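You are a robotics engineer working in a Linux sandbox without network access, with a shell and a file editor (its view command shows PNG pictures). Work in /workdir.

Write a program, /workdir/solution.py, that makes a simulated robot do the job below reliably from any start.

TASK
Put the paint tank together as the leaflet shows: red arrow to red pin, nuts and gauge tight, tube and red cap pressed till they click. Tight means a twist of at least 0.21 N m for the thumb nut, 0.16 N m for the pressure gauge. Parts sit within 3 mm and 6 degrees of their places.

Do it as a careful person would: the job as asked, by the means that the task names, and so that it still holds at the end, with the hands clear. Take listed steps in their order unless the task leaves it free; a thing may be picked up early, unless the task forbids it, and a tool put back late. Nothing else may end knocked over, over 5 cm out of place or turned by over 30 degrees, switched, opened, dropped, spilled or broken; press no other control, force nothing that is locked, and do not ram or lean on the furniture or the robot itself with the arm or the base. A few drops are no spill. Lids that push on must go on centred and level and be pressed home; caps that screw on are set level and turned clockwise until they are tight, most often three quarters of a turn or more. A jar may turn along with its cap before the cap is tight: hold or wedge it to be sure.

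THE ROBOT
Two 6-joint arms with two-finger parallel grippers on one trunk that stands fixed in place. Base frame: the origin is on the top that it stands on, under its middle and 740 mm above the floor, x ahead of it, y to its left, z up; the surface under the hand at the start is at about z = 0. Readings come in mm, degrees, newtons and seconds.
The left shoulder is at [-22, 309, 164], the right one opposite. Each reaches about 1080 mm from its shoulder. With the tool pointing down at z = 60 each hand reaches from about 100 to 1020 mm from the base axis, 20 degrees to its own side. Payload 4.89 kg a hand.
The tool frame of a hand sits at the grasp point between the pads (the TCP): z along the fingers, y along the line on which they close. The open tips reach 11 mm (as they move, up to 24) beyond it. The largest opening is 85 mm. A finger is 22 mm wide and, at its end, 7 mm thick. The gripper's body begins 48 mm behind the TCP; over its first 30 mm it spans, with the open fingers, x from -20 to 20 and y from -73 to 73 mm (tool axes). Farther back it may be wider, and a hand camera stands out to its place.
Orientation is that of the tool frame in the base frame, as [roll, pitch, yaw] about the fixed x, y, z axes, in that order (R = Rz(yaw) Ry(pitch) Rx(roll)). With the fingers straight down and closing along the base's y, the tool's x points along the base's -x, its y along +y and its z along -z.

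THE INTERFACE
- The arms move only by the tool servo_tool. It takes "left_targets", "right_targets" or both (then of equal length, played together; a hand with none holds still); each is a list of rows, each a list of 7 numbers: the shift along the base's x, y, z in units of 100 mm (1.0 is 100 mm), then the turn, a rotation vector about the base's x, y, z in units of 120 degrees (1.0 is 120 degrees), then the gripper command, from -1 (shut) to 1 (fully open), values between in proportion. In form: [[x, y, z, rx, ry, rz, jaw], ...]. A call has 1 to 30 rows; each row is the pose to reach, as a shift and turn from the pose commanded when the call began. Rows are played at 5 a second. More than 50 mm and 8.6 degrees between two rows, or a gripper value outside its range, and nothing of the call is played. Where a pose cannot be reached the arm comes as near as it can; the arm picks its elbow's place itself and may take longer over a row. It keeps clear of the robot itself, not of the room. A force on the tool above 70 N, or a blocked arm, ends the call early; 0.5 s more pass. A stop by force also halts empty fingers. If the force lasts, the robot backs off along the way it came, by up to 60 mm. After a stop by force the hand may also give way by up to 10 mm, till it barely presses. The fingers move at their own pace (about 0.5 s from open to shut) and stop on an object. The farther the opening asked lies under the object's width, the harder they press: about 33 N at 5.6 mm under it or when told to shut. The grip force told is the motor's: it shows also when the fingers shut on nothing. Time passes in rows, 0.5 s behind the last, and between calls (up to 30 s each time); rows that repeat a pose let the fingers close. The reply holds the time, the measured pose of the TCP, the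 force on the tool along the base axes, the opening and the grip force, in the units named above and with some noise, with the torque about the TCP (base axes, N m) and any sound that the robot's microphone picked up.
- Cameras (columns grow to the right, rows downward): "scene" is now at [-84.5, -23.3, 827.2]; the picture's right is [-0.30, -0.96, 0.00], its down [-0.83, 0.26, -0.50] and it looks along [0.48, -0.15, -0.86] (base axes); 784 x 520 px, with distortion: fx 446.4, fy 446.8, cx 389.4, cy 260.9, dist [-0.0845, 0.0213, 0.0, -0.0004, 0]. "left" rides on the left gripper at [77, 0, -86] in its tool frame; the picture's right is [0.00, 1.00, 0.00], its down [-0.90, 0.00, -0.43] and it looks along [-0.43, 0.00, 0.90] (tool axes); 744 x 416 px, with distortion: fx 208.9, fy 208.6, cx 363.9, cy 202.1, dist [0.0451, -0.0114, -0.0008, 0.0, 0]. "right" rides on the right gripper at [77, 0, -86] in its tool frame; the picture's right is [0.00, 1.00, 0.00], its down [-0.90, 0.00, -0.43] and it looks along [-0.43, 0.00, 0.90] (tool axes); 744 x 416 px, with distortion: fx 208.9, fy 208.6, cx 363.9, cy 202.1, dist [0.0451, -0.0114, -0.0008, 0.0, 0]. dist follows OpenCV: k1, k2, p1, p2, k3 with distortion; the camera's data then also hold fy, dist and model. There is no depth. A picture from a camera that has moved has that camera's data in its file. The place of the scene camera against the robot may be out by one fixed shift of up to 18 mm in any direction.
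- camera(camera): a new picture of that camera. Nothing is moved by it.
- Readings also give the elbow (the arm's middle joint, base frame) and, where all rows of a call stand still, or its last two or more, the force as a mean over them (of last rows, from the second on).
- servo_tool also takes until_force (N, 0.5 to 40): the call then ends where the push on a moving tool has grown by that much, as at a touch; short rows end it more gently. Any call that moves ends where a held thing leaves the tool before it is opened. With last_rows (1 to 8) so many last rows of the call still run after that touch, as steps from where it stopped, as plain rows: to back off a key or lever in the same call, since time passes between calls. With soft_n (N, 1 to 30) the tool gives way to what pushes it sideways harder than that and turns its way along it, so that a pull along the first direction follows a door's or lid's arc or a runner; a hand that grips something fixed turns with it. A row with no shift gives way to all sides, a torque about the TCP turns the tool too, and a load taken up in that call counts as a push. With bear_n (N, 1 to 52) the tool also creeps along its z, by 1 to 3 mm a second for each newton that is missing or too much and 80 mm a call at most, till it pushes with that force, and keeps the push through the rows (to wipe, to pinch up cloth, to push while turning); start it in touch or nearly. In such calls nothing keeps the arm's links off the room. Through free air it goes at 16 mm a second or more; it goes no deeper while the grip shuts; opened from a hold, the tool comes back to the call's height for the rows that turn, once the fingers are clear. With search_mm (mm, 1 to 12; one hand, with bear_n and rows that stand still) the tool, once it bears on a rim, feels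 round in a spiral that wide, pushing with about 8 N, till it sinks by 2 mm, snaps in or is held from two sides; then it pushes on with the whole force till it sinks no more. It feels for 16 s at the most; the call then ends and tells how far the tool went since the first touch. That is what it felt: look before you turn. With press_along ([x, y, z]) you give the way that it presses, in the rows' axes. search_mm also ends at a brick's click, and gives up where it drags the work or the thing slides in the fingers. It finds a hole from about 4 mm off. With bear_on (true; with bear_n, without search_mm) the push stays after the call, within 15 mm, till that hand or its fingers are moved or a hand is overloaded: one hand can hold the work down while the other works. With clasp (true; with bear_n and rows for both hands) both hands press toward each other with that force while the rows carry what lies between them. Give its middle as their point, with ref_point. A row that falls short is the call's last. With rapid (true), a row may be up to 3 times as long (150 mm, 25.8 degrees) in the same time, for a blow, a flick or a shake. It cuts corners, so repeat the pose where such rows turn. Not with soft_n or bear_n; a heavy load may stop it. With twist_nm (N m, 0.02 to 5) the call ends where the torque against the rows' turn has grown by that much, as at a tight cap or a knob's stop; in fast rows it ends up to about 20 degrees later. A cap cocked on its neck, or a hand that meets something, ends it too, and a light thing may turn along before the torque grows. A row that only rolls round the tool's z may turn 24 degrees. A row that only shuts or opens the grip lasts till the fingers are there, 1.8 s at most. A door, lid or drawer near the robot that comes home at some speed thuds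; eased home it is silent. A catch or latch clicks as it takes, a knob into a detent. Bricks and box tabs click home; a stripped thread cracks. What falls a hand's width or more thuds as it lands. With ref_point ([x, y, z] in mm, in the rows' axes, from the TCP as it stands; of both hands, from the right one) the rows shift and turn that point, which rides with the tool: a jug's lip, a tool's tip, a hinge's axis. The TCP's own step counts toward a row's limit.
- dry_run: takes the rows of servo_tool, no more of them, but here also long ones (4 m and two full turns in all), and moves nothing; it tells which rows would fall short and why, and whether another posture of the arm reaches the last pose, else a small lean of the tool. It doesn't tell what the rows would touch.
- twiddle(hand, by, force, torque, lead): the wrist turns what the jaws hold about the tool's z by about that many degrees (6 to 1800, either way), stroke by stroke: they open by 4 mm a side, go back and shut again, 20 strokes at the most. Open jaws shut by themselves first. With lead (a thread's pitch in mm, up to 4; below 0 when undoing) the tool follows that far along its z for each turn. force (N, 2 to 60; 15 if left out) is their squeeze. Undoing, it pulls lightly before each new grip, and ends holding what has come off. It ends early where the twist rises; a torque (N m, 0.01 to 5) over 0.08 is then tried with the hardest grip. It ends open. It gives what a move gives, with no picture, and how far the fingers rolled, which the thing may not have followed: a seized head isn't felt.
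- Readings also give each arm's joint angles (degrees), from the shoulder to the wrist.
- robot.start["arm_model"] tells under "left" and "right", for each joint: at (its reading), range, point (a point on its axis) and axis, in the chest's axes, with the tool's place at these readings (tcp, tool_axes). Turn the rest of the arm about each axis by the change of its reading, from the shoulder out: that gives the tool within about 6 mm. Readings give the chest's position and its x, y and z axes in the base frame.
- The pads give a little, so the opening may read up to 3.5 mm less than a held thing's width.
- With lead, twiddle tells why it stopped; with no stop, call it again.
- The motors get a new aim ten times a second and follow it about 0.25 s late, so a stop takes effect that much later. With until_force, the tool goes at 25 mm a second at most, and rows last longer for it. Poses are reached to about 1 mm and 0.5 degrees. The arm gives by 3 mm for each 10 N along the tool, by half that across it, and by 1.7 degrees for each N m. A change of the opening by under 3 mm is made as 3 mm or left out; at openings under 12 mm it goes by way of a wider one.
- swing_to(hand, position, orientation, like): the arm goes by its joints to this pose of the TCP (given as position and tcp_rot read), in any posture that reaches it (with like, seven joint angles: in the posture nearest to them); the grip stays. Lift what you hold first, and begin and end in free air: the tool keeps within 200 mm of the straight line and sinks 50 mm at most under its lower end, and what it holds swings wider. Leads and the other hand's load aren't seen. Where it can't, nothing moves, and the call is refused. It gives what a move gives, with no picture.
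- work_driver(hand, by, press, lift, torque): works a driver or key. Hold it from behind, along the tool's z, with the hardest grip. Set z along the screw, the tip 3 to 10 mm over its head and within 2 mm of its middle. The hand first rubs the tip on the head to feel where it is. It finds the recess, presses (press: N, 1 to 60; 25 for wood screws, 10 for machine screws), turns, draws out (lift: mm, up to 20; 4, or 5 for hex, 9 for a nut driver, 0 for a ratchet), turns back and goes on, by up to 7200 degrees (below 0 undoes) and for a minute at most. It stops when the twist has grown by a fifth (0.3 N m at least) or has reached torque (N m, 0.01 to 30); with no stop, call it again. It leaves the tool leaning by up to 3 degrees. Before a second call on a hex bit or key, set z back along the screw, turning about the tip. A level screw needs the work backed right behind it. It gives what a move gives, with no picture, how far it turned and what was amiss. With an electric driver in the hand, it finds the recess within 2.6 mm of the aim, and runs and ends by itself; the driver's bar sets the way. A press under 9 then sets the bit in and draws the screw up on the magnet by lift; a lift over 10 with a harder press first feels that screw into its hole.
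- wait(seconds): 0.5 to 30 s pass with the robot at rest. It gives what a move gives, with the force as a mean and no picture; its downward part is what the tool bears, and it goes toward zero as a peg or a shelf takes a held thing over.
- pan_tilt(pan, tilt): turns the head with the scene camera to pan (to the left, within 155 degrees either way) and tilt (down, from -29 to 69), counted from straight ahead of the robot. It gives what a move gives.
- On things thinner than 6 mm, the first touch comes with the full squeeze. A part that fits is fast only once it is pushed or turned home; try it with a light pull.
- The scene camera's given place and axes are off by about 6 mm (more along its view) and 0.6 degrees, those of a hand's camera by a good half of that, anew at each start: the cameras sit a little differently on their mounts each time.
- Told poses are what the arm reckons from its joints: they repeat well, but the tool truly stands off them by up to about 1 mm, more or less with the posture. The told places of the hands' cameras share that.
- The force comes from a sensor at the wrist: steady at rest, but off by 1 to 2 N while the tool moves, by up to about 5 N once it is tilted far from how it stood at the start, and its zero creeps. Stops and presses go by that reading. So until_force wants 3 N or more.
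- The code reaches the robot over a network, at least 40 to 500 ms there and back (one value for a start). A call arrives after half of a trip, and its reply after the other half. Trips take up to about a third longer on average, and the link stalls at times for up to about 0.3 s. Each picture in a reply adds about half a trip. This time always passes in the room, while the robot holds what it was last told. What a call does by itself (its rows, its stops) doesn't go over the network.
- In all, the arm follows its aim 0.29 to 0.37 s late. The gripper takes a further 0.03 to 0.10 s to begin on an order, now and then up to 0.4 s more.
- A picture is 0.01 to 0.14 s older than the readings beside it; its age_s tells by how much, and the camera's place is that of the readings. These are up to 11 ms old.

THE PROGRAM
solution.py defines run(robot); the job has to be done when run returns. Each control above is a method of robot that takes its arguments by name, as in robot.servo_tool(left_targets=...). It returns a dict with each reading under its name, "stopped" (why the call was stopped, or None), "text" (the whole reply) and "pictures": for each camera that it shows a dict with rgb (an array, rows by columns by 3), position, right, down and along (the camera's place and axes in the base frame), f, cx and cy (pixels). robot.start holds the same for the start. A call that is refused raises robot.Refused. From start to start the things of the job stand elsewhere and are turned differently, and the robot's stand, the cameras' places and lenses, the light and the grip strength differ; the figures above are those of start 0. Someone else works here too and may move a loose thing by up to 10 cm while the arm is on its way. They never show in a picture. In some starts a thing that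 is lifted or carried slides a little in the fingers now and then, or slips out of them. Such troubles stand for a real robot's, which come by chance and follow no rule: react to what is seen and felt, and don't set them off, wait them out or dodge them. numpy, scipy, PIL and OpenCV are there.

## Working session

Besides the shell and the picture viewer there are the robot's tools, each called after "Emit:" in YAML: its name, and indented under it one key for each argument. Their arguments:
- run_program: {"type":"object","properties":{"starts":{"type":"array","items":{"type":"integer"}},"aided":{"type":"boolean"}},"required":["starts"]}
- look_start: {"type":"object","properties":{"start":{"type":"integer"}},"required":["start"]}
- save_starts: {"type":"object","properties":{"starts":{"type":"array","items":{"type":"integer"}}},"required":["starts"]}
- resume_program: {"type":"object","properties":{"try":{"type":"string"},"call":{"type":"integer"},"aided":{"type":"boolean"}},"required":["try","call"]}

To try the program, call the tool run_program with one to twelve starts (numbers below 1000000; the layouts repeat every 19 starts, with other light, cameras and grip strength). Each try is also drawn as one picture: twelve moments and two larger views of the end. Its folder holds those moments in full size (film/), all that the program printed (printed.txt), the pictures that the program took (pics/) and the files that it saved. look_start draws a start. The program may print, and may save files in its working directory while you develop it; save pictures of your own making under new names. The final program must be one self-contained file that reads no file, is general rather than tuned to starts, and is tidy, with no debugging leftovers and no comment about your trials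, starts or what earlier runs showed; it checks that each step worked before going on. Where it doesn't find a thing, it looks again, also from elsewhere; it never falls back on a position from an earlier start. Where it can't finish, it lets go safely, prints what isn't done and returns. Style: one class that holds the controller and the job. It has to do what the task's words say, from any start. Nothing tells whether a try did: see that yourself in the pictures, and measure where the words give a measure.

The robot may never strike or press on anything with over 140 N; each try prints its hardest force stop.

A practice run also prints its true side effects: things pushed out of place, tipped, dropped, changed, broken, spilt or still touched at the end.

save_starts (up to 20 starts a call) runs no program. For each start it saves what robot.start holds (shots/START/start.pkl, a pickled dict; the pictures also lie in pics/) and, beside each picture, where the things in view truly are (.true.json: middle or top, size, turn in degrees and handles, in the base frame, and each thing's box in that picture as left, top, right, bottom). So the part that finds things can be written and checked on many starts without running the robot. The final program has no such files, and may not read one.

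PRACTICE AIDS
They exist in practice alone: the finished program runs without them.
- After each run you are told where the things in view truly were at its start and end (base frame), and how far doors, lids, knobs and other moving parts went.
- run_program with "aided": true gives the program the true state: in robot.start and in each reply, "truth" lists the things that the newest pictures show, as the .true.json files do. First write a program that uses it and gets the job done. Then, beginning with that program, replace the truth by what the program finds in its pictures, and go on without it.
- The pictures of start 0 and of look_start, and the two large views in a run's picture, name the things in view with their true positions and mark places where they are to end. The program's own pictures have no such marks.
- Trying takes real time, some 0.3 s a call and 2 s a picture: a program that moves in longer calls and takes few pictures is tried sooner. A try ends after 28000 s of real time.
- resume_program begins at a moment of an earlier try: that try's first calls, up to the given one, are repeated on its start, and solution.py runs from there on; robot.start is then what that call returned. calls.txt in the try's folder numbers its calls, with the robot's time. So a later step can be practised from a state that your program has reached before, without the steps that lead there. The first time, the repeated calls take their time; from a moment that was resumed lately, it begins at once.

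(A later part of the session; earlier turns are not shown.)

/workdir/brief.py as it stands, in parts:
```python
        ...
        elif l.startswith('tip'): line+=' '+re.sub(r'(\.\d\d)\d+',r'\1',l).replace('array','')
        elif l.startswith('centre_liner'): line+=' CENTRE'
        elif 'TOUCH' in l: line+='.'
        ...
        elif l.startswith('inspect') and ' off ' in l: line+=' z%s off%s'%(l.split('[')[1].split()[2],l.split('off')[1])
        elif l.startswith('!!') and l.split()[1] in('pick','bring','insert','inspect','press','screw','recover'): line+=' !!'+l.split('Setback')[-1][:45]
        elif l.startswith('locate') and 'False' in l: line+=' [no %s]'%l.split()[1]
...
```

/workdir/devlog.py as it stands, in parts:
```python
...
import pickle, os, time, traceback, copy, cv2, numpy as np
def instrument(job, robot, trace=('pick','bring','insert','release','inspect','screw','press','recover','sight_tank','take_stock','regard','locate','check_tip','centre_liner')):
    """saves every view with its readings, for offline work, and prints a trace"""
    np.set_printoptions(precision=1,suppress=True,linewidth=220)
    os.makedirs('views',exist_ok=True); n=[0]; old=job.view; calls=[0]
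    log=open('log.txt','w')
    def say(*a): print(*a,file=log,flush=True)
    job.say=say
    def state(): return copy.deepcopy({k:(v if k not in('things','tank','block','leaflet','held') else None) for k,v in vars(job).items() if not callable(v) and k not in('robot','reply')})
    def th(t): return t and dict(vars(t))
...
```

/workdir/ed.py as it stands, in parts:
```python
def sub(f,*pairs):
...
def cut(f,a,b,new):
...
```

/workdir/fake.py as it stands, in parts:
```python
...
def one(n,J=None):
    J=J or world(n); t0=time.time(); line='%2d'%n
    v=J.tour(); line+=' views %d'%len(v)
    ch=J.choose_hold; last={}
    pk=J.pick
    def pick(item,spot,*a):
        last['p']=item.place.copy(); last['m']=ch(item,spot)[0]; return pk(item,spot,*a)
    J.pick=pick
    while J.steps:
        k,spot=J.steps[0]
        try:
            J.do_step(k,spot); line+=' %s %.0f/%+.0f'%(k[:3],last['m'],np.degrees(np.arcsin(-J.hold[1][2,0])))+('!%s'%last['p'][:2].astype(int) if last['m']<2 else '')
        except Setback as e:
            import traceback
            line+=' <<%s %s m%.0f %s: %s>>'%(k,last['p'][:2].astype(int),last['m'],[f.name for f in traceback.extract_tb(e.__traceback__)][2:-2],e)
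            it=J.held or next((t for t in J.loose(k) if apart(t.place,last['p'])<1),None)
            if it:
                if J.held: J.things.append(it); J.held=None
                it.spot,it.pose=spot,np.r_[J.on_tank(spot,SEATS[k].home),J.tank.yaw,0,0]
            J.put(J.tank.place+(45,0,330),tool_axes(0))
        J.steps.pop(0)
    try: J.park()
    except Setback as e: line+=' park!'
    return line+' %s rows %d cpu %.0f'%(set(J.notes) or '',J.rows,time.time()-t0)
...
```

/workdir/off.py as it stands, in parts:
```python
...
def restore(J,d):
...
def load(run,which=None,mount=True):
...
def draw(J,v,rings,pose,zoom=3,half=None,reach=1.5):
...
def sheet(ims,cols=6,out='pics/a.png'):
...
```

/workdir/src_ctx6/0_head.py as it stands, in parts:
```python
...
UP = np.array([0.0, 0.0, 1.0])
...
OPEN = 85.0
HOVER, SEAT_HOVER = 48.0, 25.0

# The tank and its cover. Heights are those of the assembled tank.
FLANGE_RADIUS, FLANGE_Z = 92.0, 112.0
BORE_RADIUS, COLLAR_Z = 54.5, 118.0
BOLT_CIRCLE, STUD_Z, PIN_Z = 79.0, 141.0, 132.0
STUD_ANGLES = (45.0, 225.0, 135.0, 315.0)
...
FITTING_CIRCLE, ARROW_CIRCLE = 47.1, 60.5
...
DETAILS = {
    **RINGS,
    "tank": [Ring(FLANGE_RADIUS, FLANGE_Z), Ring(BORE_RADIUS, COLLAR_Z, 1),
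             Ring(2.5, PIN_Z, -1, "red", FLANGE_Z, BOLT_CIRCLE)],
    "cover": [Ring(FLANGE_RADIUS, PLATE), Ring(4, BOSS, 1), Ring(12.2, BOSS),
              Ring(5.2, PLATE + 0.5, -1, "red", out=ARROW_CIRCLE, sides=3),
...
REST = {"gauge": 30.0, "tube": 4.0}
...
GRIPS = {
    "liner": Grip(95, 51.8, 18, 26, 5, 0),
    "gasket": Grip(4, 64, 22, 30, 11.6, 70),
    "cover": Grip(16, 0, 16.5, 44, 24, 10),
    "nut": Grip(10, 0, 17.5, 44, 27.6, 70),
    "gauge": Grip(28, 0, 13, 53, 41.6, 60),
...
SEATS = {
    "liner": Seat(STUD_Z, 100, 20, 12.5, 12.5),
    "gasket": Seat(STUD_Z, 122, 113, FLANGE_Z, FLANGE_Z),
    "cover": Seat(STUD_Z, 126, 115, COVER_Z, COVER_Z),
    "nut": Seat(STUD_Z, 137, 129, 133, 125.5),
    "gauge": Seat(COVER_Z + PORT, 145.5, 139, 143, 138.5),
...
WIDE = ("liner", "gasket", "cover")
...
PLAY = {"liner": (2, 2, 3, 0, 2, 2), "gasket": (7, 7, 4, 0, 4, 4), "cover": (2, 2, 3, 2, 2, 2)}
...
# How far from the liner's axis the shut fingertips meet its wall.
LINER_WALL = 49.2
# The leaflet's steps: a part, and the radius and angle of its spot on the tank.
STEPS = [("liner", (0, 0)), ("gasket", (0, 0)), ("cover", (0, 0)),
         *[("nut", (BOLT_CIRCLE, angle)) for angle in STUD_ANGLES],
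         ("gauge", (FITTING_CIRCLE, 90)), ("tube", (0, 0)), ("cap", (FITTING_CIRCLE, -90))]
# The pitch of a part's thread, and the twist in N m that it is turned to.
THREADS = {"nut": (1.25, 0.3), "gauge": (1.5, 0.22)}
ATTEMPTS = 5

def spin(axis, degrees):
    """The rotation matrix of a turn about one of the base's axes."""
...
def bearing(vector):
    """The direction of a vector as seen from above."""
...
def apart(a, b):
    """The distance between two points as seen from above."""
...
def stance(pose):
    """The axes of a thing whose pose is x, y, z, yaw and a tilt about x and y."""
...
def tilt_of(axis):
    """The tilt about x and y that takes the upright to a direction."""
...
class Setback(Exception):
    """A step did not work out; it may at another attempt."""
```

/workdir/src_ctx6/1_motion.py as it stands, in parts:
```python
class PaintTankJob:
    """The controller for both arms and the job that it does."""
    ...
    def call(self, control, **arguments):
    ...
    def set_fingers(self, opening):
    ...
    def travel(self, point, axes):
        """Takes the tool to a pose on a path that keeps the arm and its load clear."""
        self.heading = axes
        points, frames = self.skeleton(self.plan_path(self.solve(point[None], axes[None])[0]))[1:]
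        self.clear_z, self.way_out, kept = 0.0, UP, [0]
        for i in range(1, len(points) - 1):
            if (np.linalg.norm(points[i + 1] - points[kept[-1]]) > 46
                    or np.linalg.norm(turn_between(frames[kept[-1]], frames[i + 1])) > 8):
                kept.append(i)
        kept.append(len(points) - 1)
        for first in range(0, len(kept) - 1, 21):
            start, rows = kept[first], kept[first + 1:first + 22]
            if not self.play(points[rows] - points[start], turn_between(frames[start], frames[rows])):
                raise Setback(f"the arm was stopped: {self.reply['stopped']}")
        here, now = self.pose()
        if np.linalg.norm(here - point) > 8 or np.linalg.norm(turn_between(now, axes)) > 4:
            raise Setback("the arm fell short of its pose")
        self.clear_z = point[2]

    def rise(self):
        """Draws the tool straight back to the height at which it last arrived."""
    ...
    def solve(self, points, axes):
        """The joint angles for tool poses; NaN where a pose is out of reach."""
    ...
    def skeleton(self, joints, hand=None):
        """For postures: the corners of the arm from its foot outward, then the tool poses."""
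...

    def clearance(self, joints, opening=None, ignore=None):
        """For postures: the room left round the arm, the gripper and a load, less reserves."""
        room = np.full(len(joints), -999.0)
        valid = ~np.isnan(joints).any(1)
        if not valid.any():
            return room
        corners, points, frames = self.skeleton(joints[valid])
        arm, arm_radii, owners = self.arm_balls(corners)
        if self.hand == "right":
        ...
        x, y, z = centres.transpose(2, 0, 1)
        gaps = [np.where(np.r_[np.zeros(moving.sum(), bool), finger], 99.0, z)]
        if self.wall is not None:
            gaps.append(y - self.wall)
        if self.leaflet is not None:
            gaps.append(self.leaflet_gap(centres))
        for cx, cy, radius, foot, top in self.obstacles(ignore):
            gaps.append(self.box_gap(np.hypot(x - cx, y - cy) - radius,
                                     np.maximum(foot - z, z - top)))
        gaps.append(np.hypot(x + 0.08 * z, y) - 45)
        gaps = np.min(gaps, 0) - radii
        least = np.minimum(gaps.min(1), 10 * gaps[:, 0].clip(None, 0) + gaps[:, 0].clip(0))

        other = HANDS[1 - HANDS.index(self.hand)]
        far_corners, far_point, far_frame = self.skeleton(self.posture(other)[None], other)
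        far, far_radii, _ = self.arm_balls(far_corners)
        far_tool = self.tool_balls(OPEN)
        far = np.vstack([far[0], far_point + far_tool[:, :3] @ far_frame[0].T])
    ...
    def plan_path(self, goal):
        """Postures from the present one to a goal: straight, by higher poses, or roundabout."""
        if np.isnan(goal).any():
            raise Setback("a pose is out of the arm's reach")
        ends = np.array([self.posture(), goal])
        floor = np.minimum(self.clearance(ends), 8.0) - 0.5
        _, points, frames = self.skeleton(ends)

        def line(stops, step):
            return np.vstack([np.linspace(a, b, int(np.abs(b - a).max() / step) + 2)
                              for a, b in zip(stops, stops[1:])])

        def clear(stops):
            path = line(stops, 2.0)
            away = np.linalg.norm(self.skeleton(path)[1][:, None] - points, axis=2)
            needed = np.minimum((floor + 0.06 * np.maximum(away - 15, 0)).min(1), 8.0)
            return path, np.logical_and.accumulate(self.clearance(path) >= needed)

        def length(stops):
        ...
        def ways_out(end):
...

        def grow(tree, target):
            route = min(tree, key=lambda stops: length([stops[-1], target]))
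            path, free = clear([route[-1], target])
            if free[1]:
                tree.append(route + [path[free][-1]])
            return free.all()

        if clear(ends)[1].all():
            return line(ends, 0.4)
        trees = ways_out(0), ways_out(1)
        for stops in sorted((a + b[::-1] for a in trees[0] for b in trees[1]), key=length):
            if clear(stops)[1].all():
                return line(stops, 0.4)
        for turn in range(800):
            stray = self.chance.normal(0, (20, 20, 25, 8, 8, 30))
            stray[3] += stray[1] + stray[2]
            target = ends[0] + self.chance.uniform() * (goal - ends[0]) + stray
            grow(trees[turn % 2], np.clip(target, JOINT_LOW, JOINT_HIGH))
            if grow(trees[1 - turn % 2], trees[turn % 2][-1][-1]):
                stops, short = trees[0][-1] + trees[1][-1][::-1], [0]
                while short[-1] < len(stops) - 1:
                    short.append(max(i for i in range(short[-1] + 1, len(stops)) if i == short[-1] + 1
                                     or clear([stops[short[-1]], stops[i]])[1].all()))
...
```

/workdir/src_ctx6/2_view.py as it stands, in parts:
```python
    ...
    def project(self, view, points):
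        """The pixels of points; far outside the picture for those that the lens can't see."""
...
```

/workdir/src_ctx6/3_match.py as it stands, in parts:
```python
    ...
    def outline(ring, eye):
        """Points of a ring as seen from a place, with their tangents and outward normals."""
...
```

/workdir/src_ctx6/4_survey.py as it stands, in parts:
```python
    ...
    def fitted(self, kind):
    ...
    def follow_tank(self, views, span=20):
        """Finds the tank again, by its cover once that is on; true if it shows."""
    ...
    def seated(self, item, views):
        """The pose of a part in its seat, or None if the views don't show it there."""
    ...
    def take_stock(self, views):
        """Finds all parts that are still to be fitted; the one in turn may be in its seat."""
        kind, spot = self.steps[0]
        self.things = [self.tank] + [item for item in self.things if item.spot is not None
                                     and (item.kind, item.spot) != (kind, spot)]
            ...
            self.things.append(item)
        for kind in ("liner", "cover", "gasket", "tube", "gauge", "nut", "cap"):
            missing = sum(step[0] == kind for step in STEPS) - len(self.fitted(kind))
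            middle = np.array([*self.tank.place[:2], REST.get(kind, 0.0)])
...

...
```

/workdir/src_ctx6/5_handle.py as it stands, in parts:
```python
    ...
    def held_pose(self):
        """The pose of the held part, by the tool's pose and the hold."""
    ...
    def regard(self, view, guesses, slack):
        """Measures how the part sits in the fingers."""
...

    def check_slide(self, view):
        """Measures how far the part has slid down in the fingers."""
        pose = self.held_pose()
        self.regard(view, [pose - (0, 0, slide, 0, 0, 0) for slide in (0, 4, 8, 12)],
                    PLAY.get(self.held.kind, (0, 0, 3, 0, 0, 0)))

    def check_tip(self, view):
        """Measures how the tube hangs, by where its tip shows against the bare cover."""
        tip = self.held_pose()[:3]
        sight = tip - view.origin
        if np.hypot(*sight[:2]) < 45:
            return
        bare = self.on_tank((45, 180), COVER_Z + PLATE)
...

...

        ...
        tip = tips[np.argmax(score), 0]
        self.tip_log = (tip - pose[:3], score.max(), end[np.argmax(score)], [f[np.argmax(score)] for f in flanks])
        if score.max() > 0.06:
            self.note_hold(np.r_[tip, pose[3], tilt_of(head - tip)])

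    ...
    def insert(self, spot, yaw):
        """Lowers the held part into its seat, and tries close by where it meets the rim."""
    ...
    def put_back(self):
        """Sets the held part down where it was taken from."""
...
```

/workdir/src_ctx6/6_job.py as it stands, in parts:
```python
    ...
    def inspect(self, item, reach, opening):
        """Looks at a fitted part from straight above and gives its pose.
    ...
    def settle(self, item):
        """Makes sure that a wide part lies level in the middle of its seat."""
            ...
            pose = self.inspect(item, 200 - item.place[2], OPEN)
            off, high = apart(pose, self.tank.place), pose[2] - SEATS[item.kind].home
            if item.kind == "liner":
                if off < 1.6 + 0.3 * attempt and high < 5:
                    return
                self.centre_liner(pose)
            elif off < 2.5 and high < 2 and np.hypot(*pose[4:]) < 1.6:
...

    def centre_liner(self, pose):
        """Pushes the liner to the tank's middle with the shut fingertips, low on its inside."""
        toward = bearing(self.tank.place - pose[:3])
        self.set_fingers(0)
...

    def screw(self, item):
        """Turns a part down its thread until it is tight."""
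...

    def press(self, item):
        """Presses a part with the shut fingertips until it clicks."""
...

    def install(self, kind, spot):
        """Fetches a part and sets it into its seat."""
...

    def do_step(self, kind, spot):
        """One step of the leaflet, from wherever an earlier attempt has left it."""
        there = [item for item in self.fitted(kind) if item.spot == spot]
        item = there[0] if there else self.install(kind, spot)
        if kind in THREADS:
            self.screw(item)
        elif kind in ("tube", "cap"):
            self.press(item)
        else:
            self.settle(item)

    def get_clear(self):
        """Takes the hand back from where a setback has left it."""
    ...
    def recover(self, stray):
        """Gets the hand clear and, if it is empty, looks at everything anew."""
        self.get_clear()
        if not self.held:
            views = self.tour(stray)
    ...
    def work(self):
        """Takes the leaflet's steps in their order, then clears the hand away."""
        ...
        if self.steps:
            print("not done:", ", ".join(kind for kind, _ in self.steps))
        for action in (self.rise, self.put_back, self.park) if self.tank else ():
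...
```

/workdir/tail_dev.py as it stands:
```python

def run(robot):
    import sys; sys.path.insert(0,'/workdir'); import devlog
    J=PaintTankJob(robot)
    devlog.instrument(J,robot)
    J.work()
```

```bash
cd /workdir; cat > t_liner.py <<'E'
from off import *
import sys
np.set_printoptions(precision=1,suppress=True,linewidth=200)
def T(d,name):
    t=d['truth']; t=t.get('things',[]) if isinstance(t,dict) else t or []
    return [x for x in t if name in x['name']]
def cases():
    out=[]
    for run in sorted(glob.glob('runs/02[2-9]_*')+glob.glob('runs/03*')):
        L=open(run+'/log.txt').read().split('\n') if glob.glob(run+'/log.txt') else []
        for i,l in enumerate(L):
            if l.startswith("inspect ['liner'"):
                v=[x for x in L[i:i+5] if ' view ' in x]
                if v: out.append((run,int(v[0].split()[1])))
    return out
if __name__=='__main__':
    ims=[]
    for run,n in cases():
        J,V=load(run,[n]); v=V[0]; d=v.d
        if not T(d,'liner'): continue
        restore(J,d); J.follow_tank([v]); it=J.fitted('liner')[0]; p=J.seated(it,[v])
        tl,tt=np.array(T(d,'liner')[0]['centre'][:2]),np.array(T(d,'paint tank')[0]['centre'][:2])
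        print(run[5:],n,'meas',p[:2]-J.tank.place[:2],'true',tl-tt,'err',p[:2]-J.tank.place[:2]-tl+tt,'z %.1f'%p[2],p[4:],'tank err',J.tank.place[:2]-tt,'cam',v.origin-J.tank.place)
        if len(ims)<12 and np.linalg.norm(p[:2]-J.tank.place[:2]-tl+tt)>1.5: ims.append(cv2.resize(draw(J,v,DETAILS['liner'],p),None,fx=1.4,fy=1.4))
    sheet(ims,3)
E
python t_liner.py
```

```text
022_start23 16 meas [ 0.2 -0.1] true [0. 0.] err [ 0.2 -0.1] z 12.0 [ 0.  -0.2] tank err [-0.1 -0.3] cam [-69.  -32.6 334.9]
022_start24 16 meas [-0.3 -0. ] true [0. 1.] err [-0.3 -1. ] z 12.1 [-0.5  0.1] tank err [1.  0.1] cam [-74.6  16.8 333.8]
022_start32 16 meas [-0.6  0.9] true [-1.  1.] err [ 0.4 -0.1] z 12.1 [ 0.1 -0.4] tank err [-0.1  0.3] cam [-75.1  19.1 333.9]
022_start33 16 meas [-0.4  1. ] true [0. 1.] err [-0.4 -0. ] z 12.3 [-0.1 -0.2] tank err [-0.1  0.8] cam [-74.3  18.  334.3]
022_start34 16 meas [0.1 0.7] true [0. 1.] err [ 0.1 -0.3] z 11.9 [-0.2  0. ] tank err [-2.  -1.4] cam [-64.1  44.8 333.2]
022_start35 16 meas [ 0.7 -0.3] true [ 0. -2.] err [0.7 1.7] z 11.5 [ 0.6 -0.3] tank err [ 0.4 -0.9] cam [-70.  -33.3 334.3]
023_start19 16 meas [0.5 0.6] true [0. 0.] err [0.5 0.6] z 10.9 [ 0.3 -0.3] tank err [ 0.6 -0.4] cam [-68.5 -31.6 334.4]
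023_start20 16 meas [1.1 0.5] true [ 1. -1.] err [0.1 1.5] z 11.7 [ 0.6 -0.4] tank err [-0.6  0.1] cam [-69.8 -33.3 334.8]
023_start21 16 meas [0.2 0.3] true [0. 1.] err [ 0.2 -0.7] z 11.6 [-0.1 -0.2] tank err [0.8 1.2] cam [-75.4 -10.4 333.4]
023_start22 16 meas [0.3 0.4] true [0. 1.] err [ 0.3 -0.6] z 11.8 [-0.1 -0.2] tank err [ 0.2 -0.1] cam [-69.7 -32.5 333.9]
023_start25 16 meas [0.2 0.1] true [-1.  1.] err [ 1.2 -0.9] z 11.1 [-0.3 -0.5] tank err [0.2 1.4] cam [-61.9  44.1 334.4]
023_start26 16 meas [ 1.  -0.1] true [1. 0.] err [-0.  -0.1] z 12.3 [-0.1 -0.1] tank err [-0.7 -0.6] cam [-69.5 -33.3 334.7]
023_start27 16 meas [-0.4 -0.3] true [0. 0.] err [-0.4 -0.3] z 12.4 [-0.2  0.1] tank err [-0.1 -0.6] cam [-75.6  16.8 334.1]
023_start51 16 meas [-0.8  2. ] true [0. 2.] err [-0.8  0. ] z 12.6 [0.2 0.1] tank err [-0.5 -0.5] cam [-74.6  17.4 334.4]
023_start51 17 meas [-0.  -0.2] true [ 0. -2.] err [-0.   1.8] z 11.6 [0.9 0.1] tank err [-0.3 -0.6] cam [-74.4  16.5 334.3]
024_start28 16 meas [ 2.5 -0.1] true [ 1. -2.] err [1.5 1.9] z 11.7 [ 0.9 -1.1] tank err [0.2 1.2] cam [-69.6 -32.3 333.8]
024_start28 17 meas [ 0.1 -0.5] true [-1. -1.] err [1.1 0.5] z 12.7 [ 0.2 -1.1] tank err [0.2 1.2] cam [-69.1 -32.  334. ]
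024_start29 25 meas [0.7 0.6] true [ 0. -1.] err [0.7 1.6] z 10.4 [ 0.9 -0.3] tank err [-0.2  0.6] cam [-68.7 -32.9 333.4]
024_start30 16 meas [ 0.5 -0.1] true [1. 0.] err [-0.5 -0.1] z 12.2 [ 0.1 -0. ] tank err [ 1.1 -0. ] cam [-62.2  43.5 332.6]
024_start31 25 meas [0.8 0.6] true [1. 1.] err [-0.2 -0.4] z 12.0 [-0.  -0.2] tank err [0.6 0.7] cam [-69.  -32.3 333.7]
024_start36 16 meas [-0.3 -0.4] true [0. 0.] err [-0.3 -0.4] z 12.5 [-0.3  0. ] tank err [-0.   0.4] cam [-70.4 -31.1 333.7]
024_start37 16 meas [ 0.3 -0.2] true [0. 0.] err [ 0.3 -0.2] z 12.4 [-0.3 -0.1] tank err [-0.2  0.3] cam [-69.3 -32.9 334.4]
```

```bash
cd /workdir; cat ed.py; cat > /tmp/e1.py <<'E'
from ed import *
sub('0_head.py',
('LINER_WALL = 49.2','LINER_WALL = 47.4'),
('''# The leaflet's steps: a part, and the radius and angle of its spot on the tank.
STEPS = [("liner", (0, 0)), ("gasket", (0, 0)), ("cover", (0, 0)),
         *[("nut", (BOLT_CIRCLE, angle)) for angle in STUD_ANGLES],
         ("gauge", (FITTING_CIRCLE, 90)), ("tube", (0, 0)), ("cap", (FITTING_CIRCLE, -90))]
''','''# The leaflet's steps: a part, the radius and angle of its spot on the tank, and what is done to
# it there. One tight nut alone would lever the cover up, so all four are run down first.
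Step = namedtuple("Step", "kind spot finish")
STEPS = [*[Step(kind, (0, 0), "settle") for kind in WIDE],
         *[Step("nut", (BOLT_CIRCLE, angle), "run_down") for angle in STUD_ANGLES],
         *[Step("nut", (BOLT_CIRCLE, angle), "tighten") for angle in STUD_ANGLES[::-1]],
         Step("gauge", (FITTING_CIRCLE, 90), "tighten"), Step("tube", (0, 0), "press"),
         Step("cap", (FITTING_CIRCLE, -90), "press")]
'''),
('ATTEMPTS = 5','ATTEMPTS = 7'),
('HOVER, SEAT_HOVER = 48.0, 25.0\n','HOVER, SEAT_HOVER = 48.0, 25.0\n# The further room that a path leaves round things where it can; where it can\'t, the arm goes slowly.\nBERTH = 20.0\n'))
sub('1_motion.py',
('''        points, frames = self.skeleton(self.plan_path(self.solve(point[None], axes[None])[0]))[1:]
''','''        path = self.plan_path(self.solve(point[None], axes[None])[0])
        points, frames = self.skeleton(path)[1:]
        strides = np.where(self.clearance(path[::5], berth=BERTH) > 0, 46, 22)
'''),
('points[kept[-1]]) > 46','points[kept[-1]]) > strides[i // 5]'),
('def clearance(self, joints, opening=None, ignore=None):','def clearance(self, joints, opening=None, ignore=None, berth=0.0):'),
('''                                     np.maximum(foot - z, z - top)))
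''','''                                     np.maximum(foot - z, z - top)) - berth)
'''),
('''        floor = np.minimum(self.clearance(ends), 8.0) - 0.5
''','''        floors = {b: np.minimum(self.clearance(ends, berth=b), 8.0) - 0.5 for b in (0.0, BERTH)}
'''),
('''        def clear(stops):
''','''        def clear(stops, berth=0.0):
'''),
('''            needed = np.minimum((floor + 0.06 * np.maximum(away - 15, 0)).min(1), 8.0)
            return path, np.logical_and.accumulate(self.clearance(path) >= needed)
''','''            needed = floors[berth] + (0.06 + 0.01 * berth) * np.maximum(away - 15, 0)
            enough = self.clearance(path, berth=berth) >= np.minimum(needed.min(1), 8.0)
            return path, np.logical_and.accumulate(enough)
'''),
('''        if clear(ends)[1].all():
            return line(ends, 0.4)
        trees = ways_out(0), ways_out(1)
        for stops in sorted((a + b[::-1] for a in trees[0] for b in trees[1]), key=length):
            if clear(stops)[1].all():
                return line(stops, 0.4)
''','''        trees = ways_out(0), ways_out(1)
        routes = sorted((a + b[::-1] for a in trees[0] for b in trees[1]), key=length)
        for berths in ((BERTH, 0.0), (0.0,)):
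            for stops in routes:
                if all(clear(stops, berth)[1].all() for berth in berths):
                    return line(stops, 0.4)
'''))
sub('4_survey.py',
('kind, spot = self.steps[0]\n','kind, spot, _ = self.steps[0]\n'),
('missing = sum(step[0] == kind for step in STEPS) - len(self.fitted(kind))','missing = len({step.spot for step in STEPS if step.kind == kind}) - len(self.fitted(kind))'))
cut('5_handle.py','    def check_slide','    def check_tip','''    def check_slide(self, view):
        """Measures how far the part has slid down in the fingers or, held by its edge, drooped."""
        pose, grip = self.held_pose(), GRIPS[self.held.kind]
        guesses = [pose - (0, 0, slide, 0, 0, 0) for slide in (0, 4, 8, 12)]
        if self.held.kind == "gasket":
            pinch = np.array([grip.out, 0, grip.height])
            turns = stance(pose) @ spin("y", -np.c_[[0, 7, 14, 22, 32]])
            guesses = [np.r_[pose[:3] + (stance(pose) - turn) @ pinch, pose[3], tilt_of(turn[:, 2])]
                       for turn in turns]
        self.regard(view, guesses, PLAY.get(self.held.kind, (0, 0, 3, 0, 0, 0)))

''')
sub('5_handle.py',("        self.tip_log = (tip - pose[:3], score.max(), end[np.argmax(score)], [f[np.argmax(score)] for f in flanks])\n",""))
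sub('6_job.py',
('''            off, high = apart(pose, self.tank.place), pose[2] - SEATS[item.kind].home
''','''            top = pose[:3] + item.bulk[0][-1] * stance(pose)[:, 2]
            off, high = apart(top, self.tank.place), pose[2] - SEATS[item.kind].home
'''),
('self.centre_liner(pose)','self.centre_liner(top)'),
('def centre_liner(self, pose):','def centre_liner(self, middle):'),
('toward = bearing(self.tank.place - pose[:3])','toward = bearing(self.tank.place - middle)'),
('''    def do_step(self, kind, spot):''','''    def do_step(self, kind, spot, finish):'''),
('''        item = there[0] if there else self.install(kind, spot)
        if kind in THREADS:
            self.screw(item)
        elif kind in ("tube", "cap"):
            self.press(item)
        else:
            self.settle(item)
''','''        getattr(self, finish)(there[0] if there else self.install(kind, spot))
'''),
('''        """Gets the hand clear and, if it is empty, looks at everything anew."""
        self.get_clear()
''','''        """Gets the hand clear and looks at everything anew; a part from the block stays in it."""
        self.get_clear()
        if self.held and self.held.kind not in REST:
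            self.put_back()
'''),
('''", ".join(kind for kind, _ in self.steps))''','''", ".join(f"{step.kind} ({step.finish})" for step in self.steps))'''))
cut('6_job.py','    def screw','    def press','''    def screw(self, item, rounds):
        """Turns a part down its thread in rounds of 900 degrees; true once it is tight."""
        grip, seat, (lead, torque) = GRIPS[item.kind], SEATS[item.kind], THREADS[item.kind]
        reach, tight = grip.height + grip.depth + 2, False
        self.set_fingers(grip.opening)
        place = self.inspect(item, reach, grip.opening)[:3]
        place[2] = np.clip(place[2], seat.home, seat.rest)
        self.reach(item, place + UP * reach, self.pose()[1])
        for _ in range(rounds):
            self.call("twiddle", hand=self.hand, by=900, force=20, torque=torque, lead=lead)
            tight = "rose to the torque" in self.reply["text"]
            if tight or self.pose()[0][2] < seat.home + reach - 3:
                break
        self.set_fingers(grip.opening)
        self.rise()
        return tight

    def run_down(self, item):
        """Turns a nut down until it is about a turn short of the cover."""
        self.screw(item, 2)
        item.place[2] = SEATS[item.kind].home + 1.5

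    def tighten(self, item):
        """Turns a part tight, and makes sure that it is tight at the bottom of its thread."""
        grip, seat = GRIPS[item.kind], SEATS[item.kind]
        if not self.screw(item, 4):
            raise Setback(f"the {item.kind} is not tight")
        if self.inspect(item, grip.height + grip.depth, grip.opening)[2] > (seat.home + seat.rest) / 2:
            raise Setback(f"the {item.kind} has jammed on its way down")
        item.place[2] = seat.home

''')
E
PYTHONPATH=$PYTHONPATH python /tmp/e1.py && sed -i 's/k,spot=J.steps\[0\]/k,spot,fin=J.steps[0]/; s/J.do_step(k,spot); line+=/J.do_step(k,spot,fin)\n            if (k,fin)!=("nut","tighten"): line+=/' fake.py && cat > tail_quick.py <<'E'

def run(robot):
    import sys; sys.path.insert(0,'/workdir'); import devlog
    J=PaintTankJob(robot)
    J.run_down=lambda item: J.inspect(item, GRIPS[item.kind].height+GRIPS[item.kind].depth, GRIPS[item.kind].opening)
    J.tighten=lambda item: item.kind=='gauge' and J.run_down(item)
    devlog.instrument(J,robot)
    J.work()
E
./mk.sh tail_dev.py; cat > /tmp/t.py <<'E'
from t_liner import *
J,V=load('runs/024_start31',[38,39,40,41,44])
ims=[]
for v in V:
    restore(J,v.d); p0=J.held_pose(); J.check_slide(v); p=J.held_pose(); t=T(v.d,'gasket')[0]
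    print(v.n,p0,'->',p,'centre',p[:3]+4*stance(p)[:,2],t['centre'],t['tilt']); ims.append(draw(J,v,DETAILS['gasket'],p))
sheet(ims,5)
E
python /tmp/t.py; time OMP_NUM_THREADS=1 python fake.py
```

```text
def sub(f,*pairs):
    f='/workdir/src/'+f; s=open(f).read()
    for a,b in pairs:
        assert a in s,(f,a)
        s=s.replace(a,b)
    open(f,'w').write(s)
def cut(f,a,b,new):
    f='/workdir/src/'+f; s=open(f).read(); i=s.index(a); j=s.index(b,i) if b else len(s); open(f,'w').write(s[:i]+new+s[j:])
38 [ 241.8 -370.9   48.9   34.    -0.1   -0.1] -> [ 241.6 -370.8   48.3   34.     0.     0.1] centre [ 241.6 -370.8   52.3] [241.0, -372.0, 52.0] 0
39 [ 486.  -351.4  231.3  113.7    0.2    0.2] -> [ 496.  -348.1  207.2  113.7    7.    -0.3] centre [ 496.  -348.6  211.2] [494.0, -348.0, 224.0] 13
40 [ 327.9 -144.4  166.8  113.8   -0.2    0.1] -> [ 335.2 -138.1  130.8  113.8   13.2   12.2] centre [ 336.  -139.   134.6] [336.0, -141.0, 160.0] 13
41 [ 327.9 -144.4  146.9  113.8    0.3   -0. ] -> [ 327.9 -144.4  146.9  113.8    0.3   -0. ] centre [ 327.9 -144.4  150.9] [337.0, -142.0, 153.0] 11
44 [ 326.5 -144.4  147.2  113.8   -0.1   -0.2] -> [ 326.5 -144.4  147.2  113.8   -0.1   -0.2] centre [ 326.5 -144.4  151.2] [335.0, -142.0, 154.0] 11
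 0 views 8 lin 7/-0 gas 7/-0 cov 7/+0 nut 6/-10 nut 7/+0 nut 7/-0 nut 6/-0 gau 5/-15 tub 3/+25 cap 5/-30  rows 1926 cpu 14
 1 views 8 lin 7/-0 gas 7/-0 cov 7/-0 nut 6/+5 nut 6/-0 nut 5/+10 nut 5/+15 gau 4/-25 tub 3/+30 cap 4/-30  rows 1962 cpu 22
 2 views 8 lin 6/-0 gas 7/+0 cov 7/-0 nut 7/-0 nut 6/-0 nut 5/+5 nut 5/+5 gau 6/+5 tub 5/-15 cap 4/-30  rows 1924 cpu 15
 3 views 8 lin 7/-0 gas 7/-0 cov 7/-0 nut 6/-10 nut 7/+0 nut 7/+0 nut 6/-0 gau 5/-15 tub 3/+25 cap 6/-10  rows 1938 cpu 14
 4 views 8 lin 7/-0 gas 6/-10 cov 7/-0 nut 6/-10 nut 6/+0 nut 6/+0 nut 6/+0 gau 5/-20 tub 3/+25 cap -19/+30![ 428 -538]  rows 1951 cpu 20
 5 views 8 lin 6/+0 gas 2/-60 cov 7/+0 nut 7/-0 nut 7/-0 nut 7/+0 nut 6/-0 gau 4/-30 tub 5/-10 cap 6/-5  rows 1910 cpu 18
 6 views 8 lin 6/+0 gas 4/-40 cov 7/-0 nut 6/-10 nut 7/-0 nut 6/-10 nut 5/-30 gau 4/-35 tub 6/+5 cap 5/+5  rows 1926 cpu 18
 7 views 8 lin 7/-0 gas 6/-5 cov 7/-0 nut 6/-10 nut 7/-0 nut 7/+0 nut 6/-0 gau 5/-20 tub 4/+20 cap 6/-10  rows 1889 cpu 13
 8 views 8 lin 6/+0 gas 3/-50 cov 7/-0 nut 7/-0 nut 7/-0 nut 7/-5 nut 6/+5 gau 6/-5 tub 6/+0 cap 7/-0  rows 1842 cpu 16
 9 views 8 lin 7/-0 gas 7/-0 cov 7/-0 nut 6/-10 nut 7/+0 nut 6/-0 nut 6/+5 gau 5/-15 tub 4/+20 cap 4/-35  rows 1928 cpu 15
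10 views 8 lin 7/-0 gas 6/-10 cov 7/+0 nut 6/-10 nut 7/-0 nut 6/+0 nut 6/-15 gau 4/-25 tub 3/+25 cap 4/-40  rows 1985 cpu 18
11 views 8 lin 6/+0 gas 5/-30 cov 7/+0 nut 6/-10 nut 6/+5 nut 5/-25 nut 5/-25 gau 6/-0 tub 6/+0 cap 5/-25  rows 1866 cpu 21
12 views 8 lin 7/+0 gas 6/-10 cov 7/-0 nut 6/-10 nut 7/-0 nut 7/-0 nut 7/-5 gau 4/-30 tub 3/+25 cap 4/-40  rows 1902 cpu 17
13 views 8 lin 6/+0 gas 6/+0 cov 7/-0 nut 7/-0 nut 7/-0 nut 6/+0 nut -2/-70![ 192 -411] gau -24/-40![ 338 -686] tub 4/-15 cap -17/-70![ 111 -614]  rows 1978 cpu 28
14 views 8 lin 6/-0 gas 5/-30 cov 7/+0 nut 7/-0 nut 7/-0 nut 6/-10 nut 1/-65![ 193 -379] gau 4/-30 tub 6/-10 cap 6/+0  rows 1883 cpu 22
15 views 8 lin 6/+0 gas 5/-25 cov 7/-0 nut 6/-10 nut 5/-25 nut 5/+10 nut -4/-70![ 202 -482] gau 4/-25 tub 6/+5 cap 5/-10  rows 1982 cpu 28
16 views 8 lin 7/+0 gas 6/-15 cov 7/-0 nut 6/-10 nut 6/-0 nut 6/+5 nut 5/-15 gau 5/-20 tub 4/+20 cap -16/-25![ 632 -478]  rows 1946 cpu 25
17 views 8 lin 7/+0 gas 7/+0 cov 7/-0 nut 6/-10 nut 7/-0 nut 7/+0 nut 6/+0 gau 5/-20 tub 4/+20 cap 5/-25  rows 1900 cpu 15
18 views 8 lin 7/-0 gas 6/-5 cov 7/-0 nut 6/-10 nut 7/+0 nut 6/-0 nut 6/-5 gau 5/-15 tub 5/-15 cap 4/-35  rows 1930 cpu 18
real	3m2.695s
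user	5m53.285s
sys	0m2.025s
```

```bash
cd /workdir; python - <<'E'
from off import *
J,V=load('runs/024_start31',[38,39,40,41]); ims=[]
for v in V:
    restore(J,v.d); p=J.held_pose(); im=v.rgb.copy()
    for r in DETAILS['gasket']:
        for u in J.project(v,p[:3]+J.outline(r,(v.origin-p[:3])@stance(p))[0]@stance(p).T): cv2.circle(im,tuple(u.astype(int).tolist()),1,(0,255,0),-1)
    ims.append(im)
sheet(ims,2)
E
```

```text
(no output)
```

View /workdir/pics/a.png

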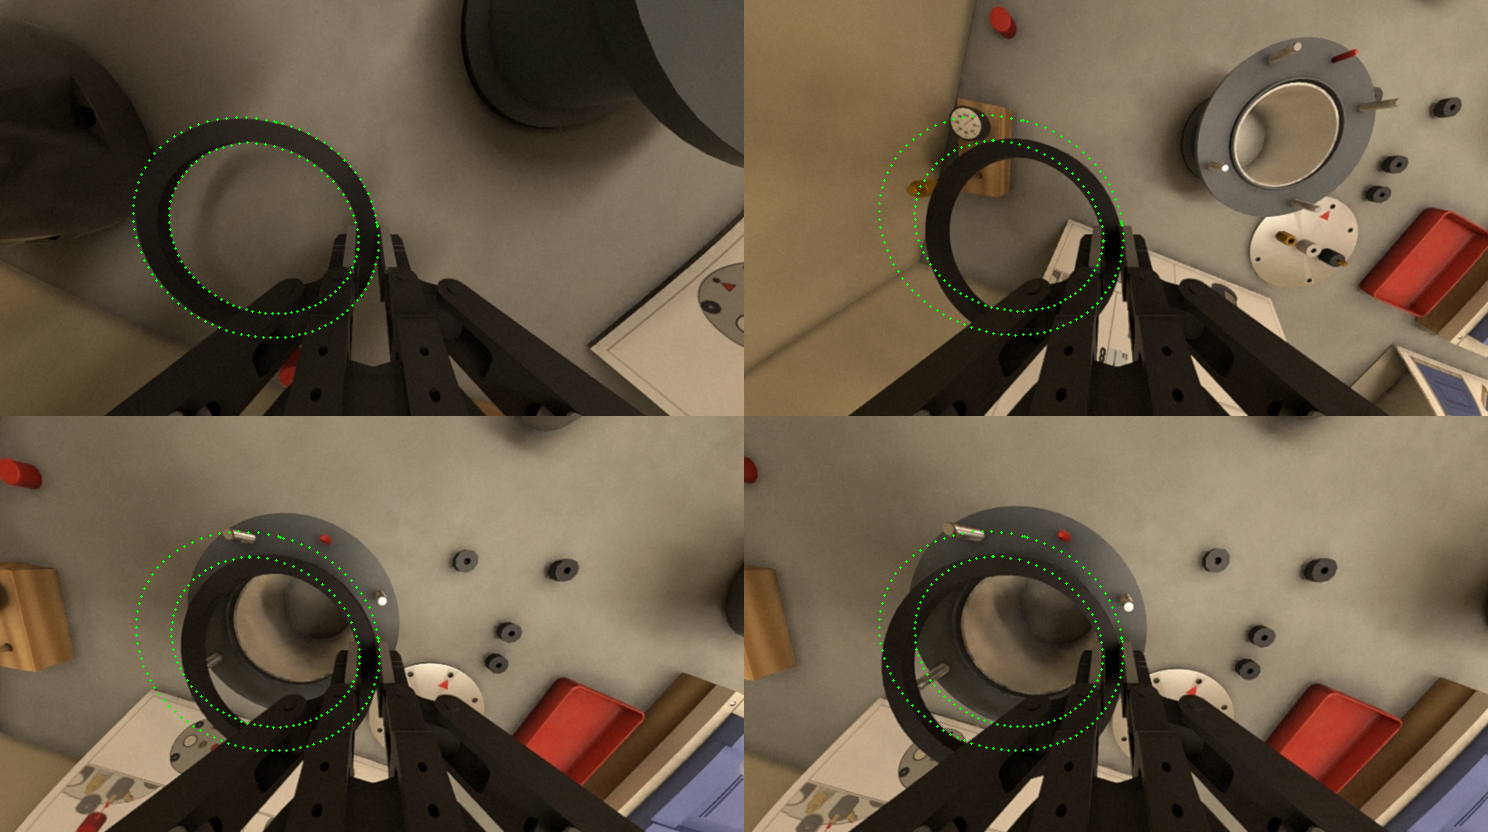

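```bash
cd /workdir; cat > /tmp/e2.py <<'E'
from ed import *
cut('5_handle.py','    def check_slide','    def check_tip','''    def check_slide(self, view):
        """Measures how far the part has slid down in the fingers."""
        pose = self.held_pose()
        self.regard(view, [pose - (0, 0, slide, 0, 0, 0) for slide in (0, 4, 8, 12)],
                    PLAY.get(self.held.kind, (0, 0, 3, 0, 0, 0)))

''')
E
python /tmp/e2.py; sed -i "s/'screw','press'/'run_down','tighten','put_back','press'/" devlog.py; sed -i "s/'inspect','press','screw','recover'/'inspect','press','run_down','tighten','put_back','recover'/; s/elif l.startswith('centre_liner'): line+=' CENTRE'/elif l.startswith('centre_liner'): line+=' CENTRE'\n        elif l.startswith('put_back'): line+=' BACK'\n        elif l.startswith('tighten [nut'): print(line); line='  tighten'/" brief.py; ./mk.sh tail_dev.py
```

```text
(no output)
```

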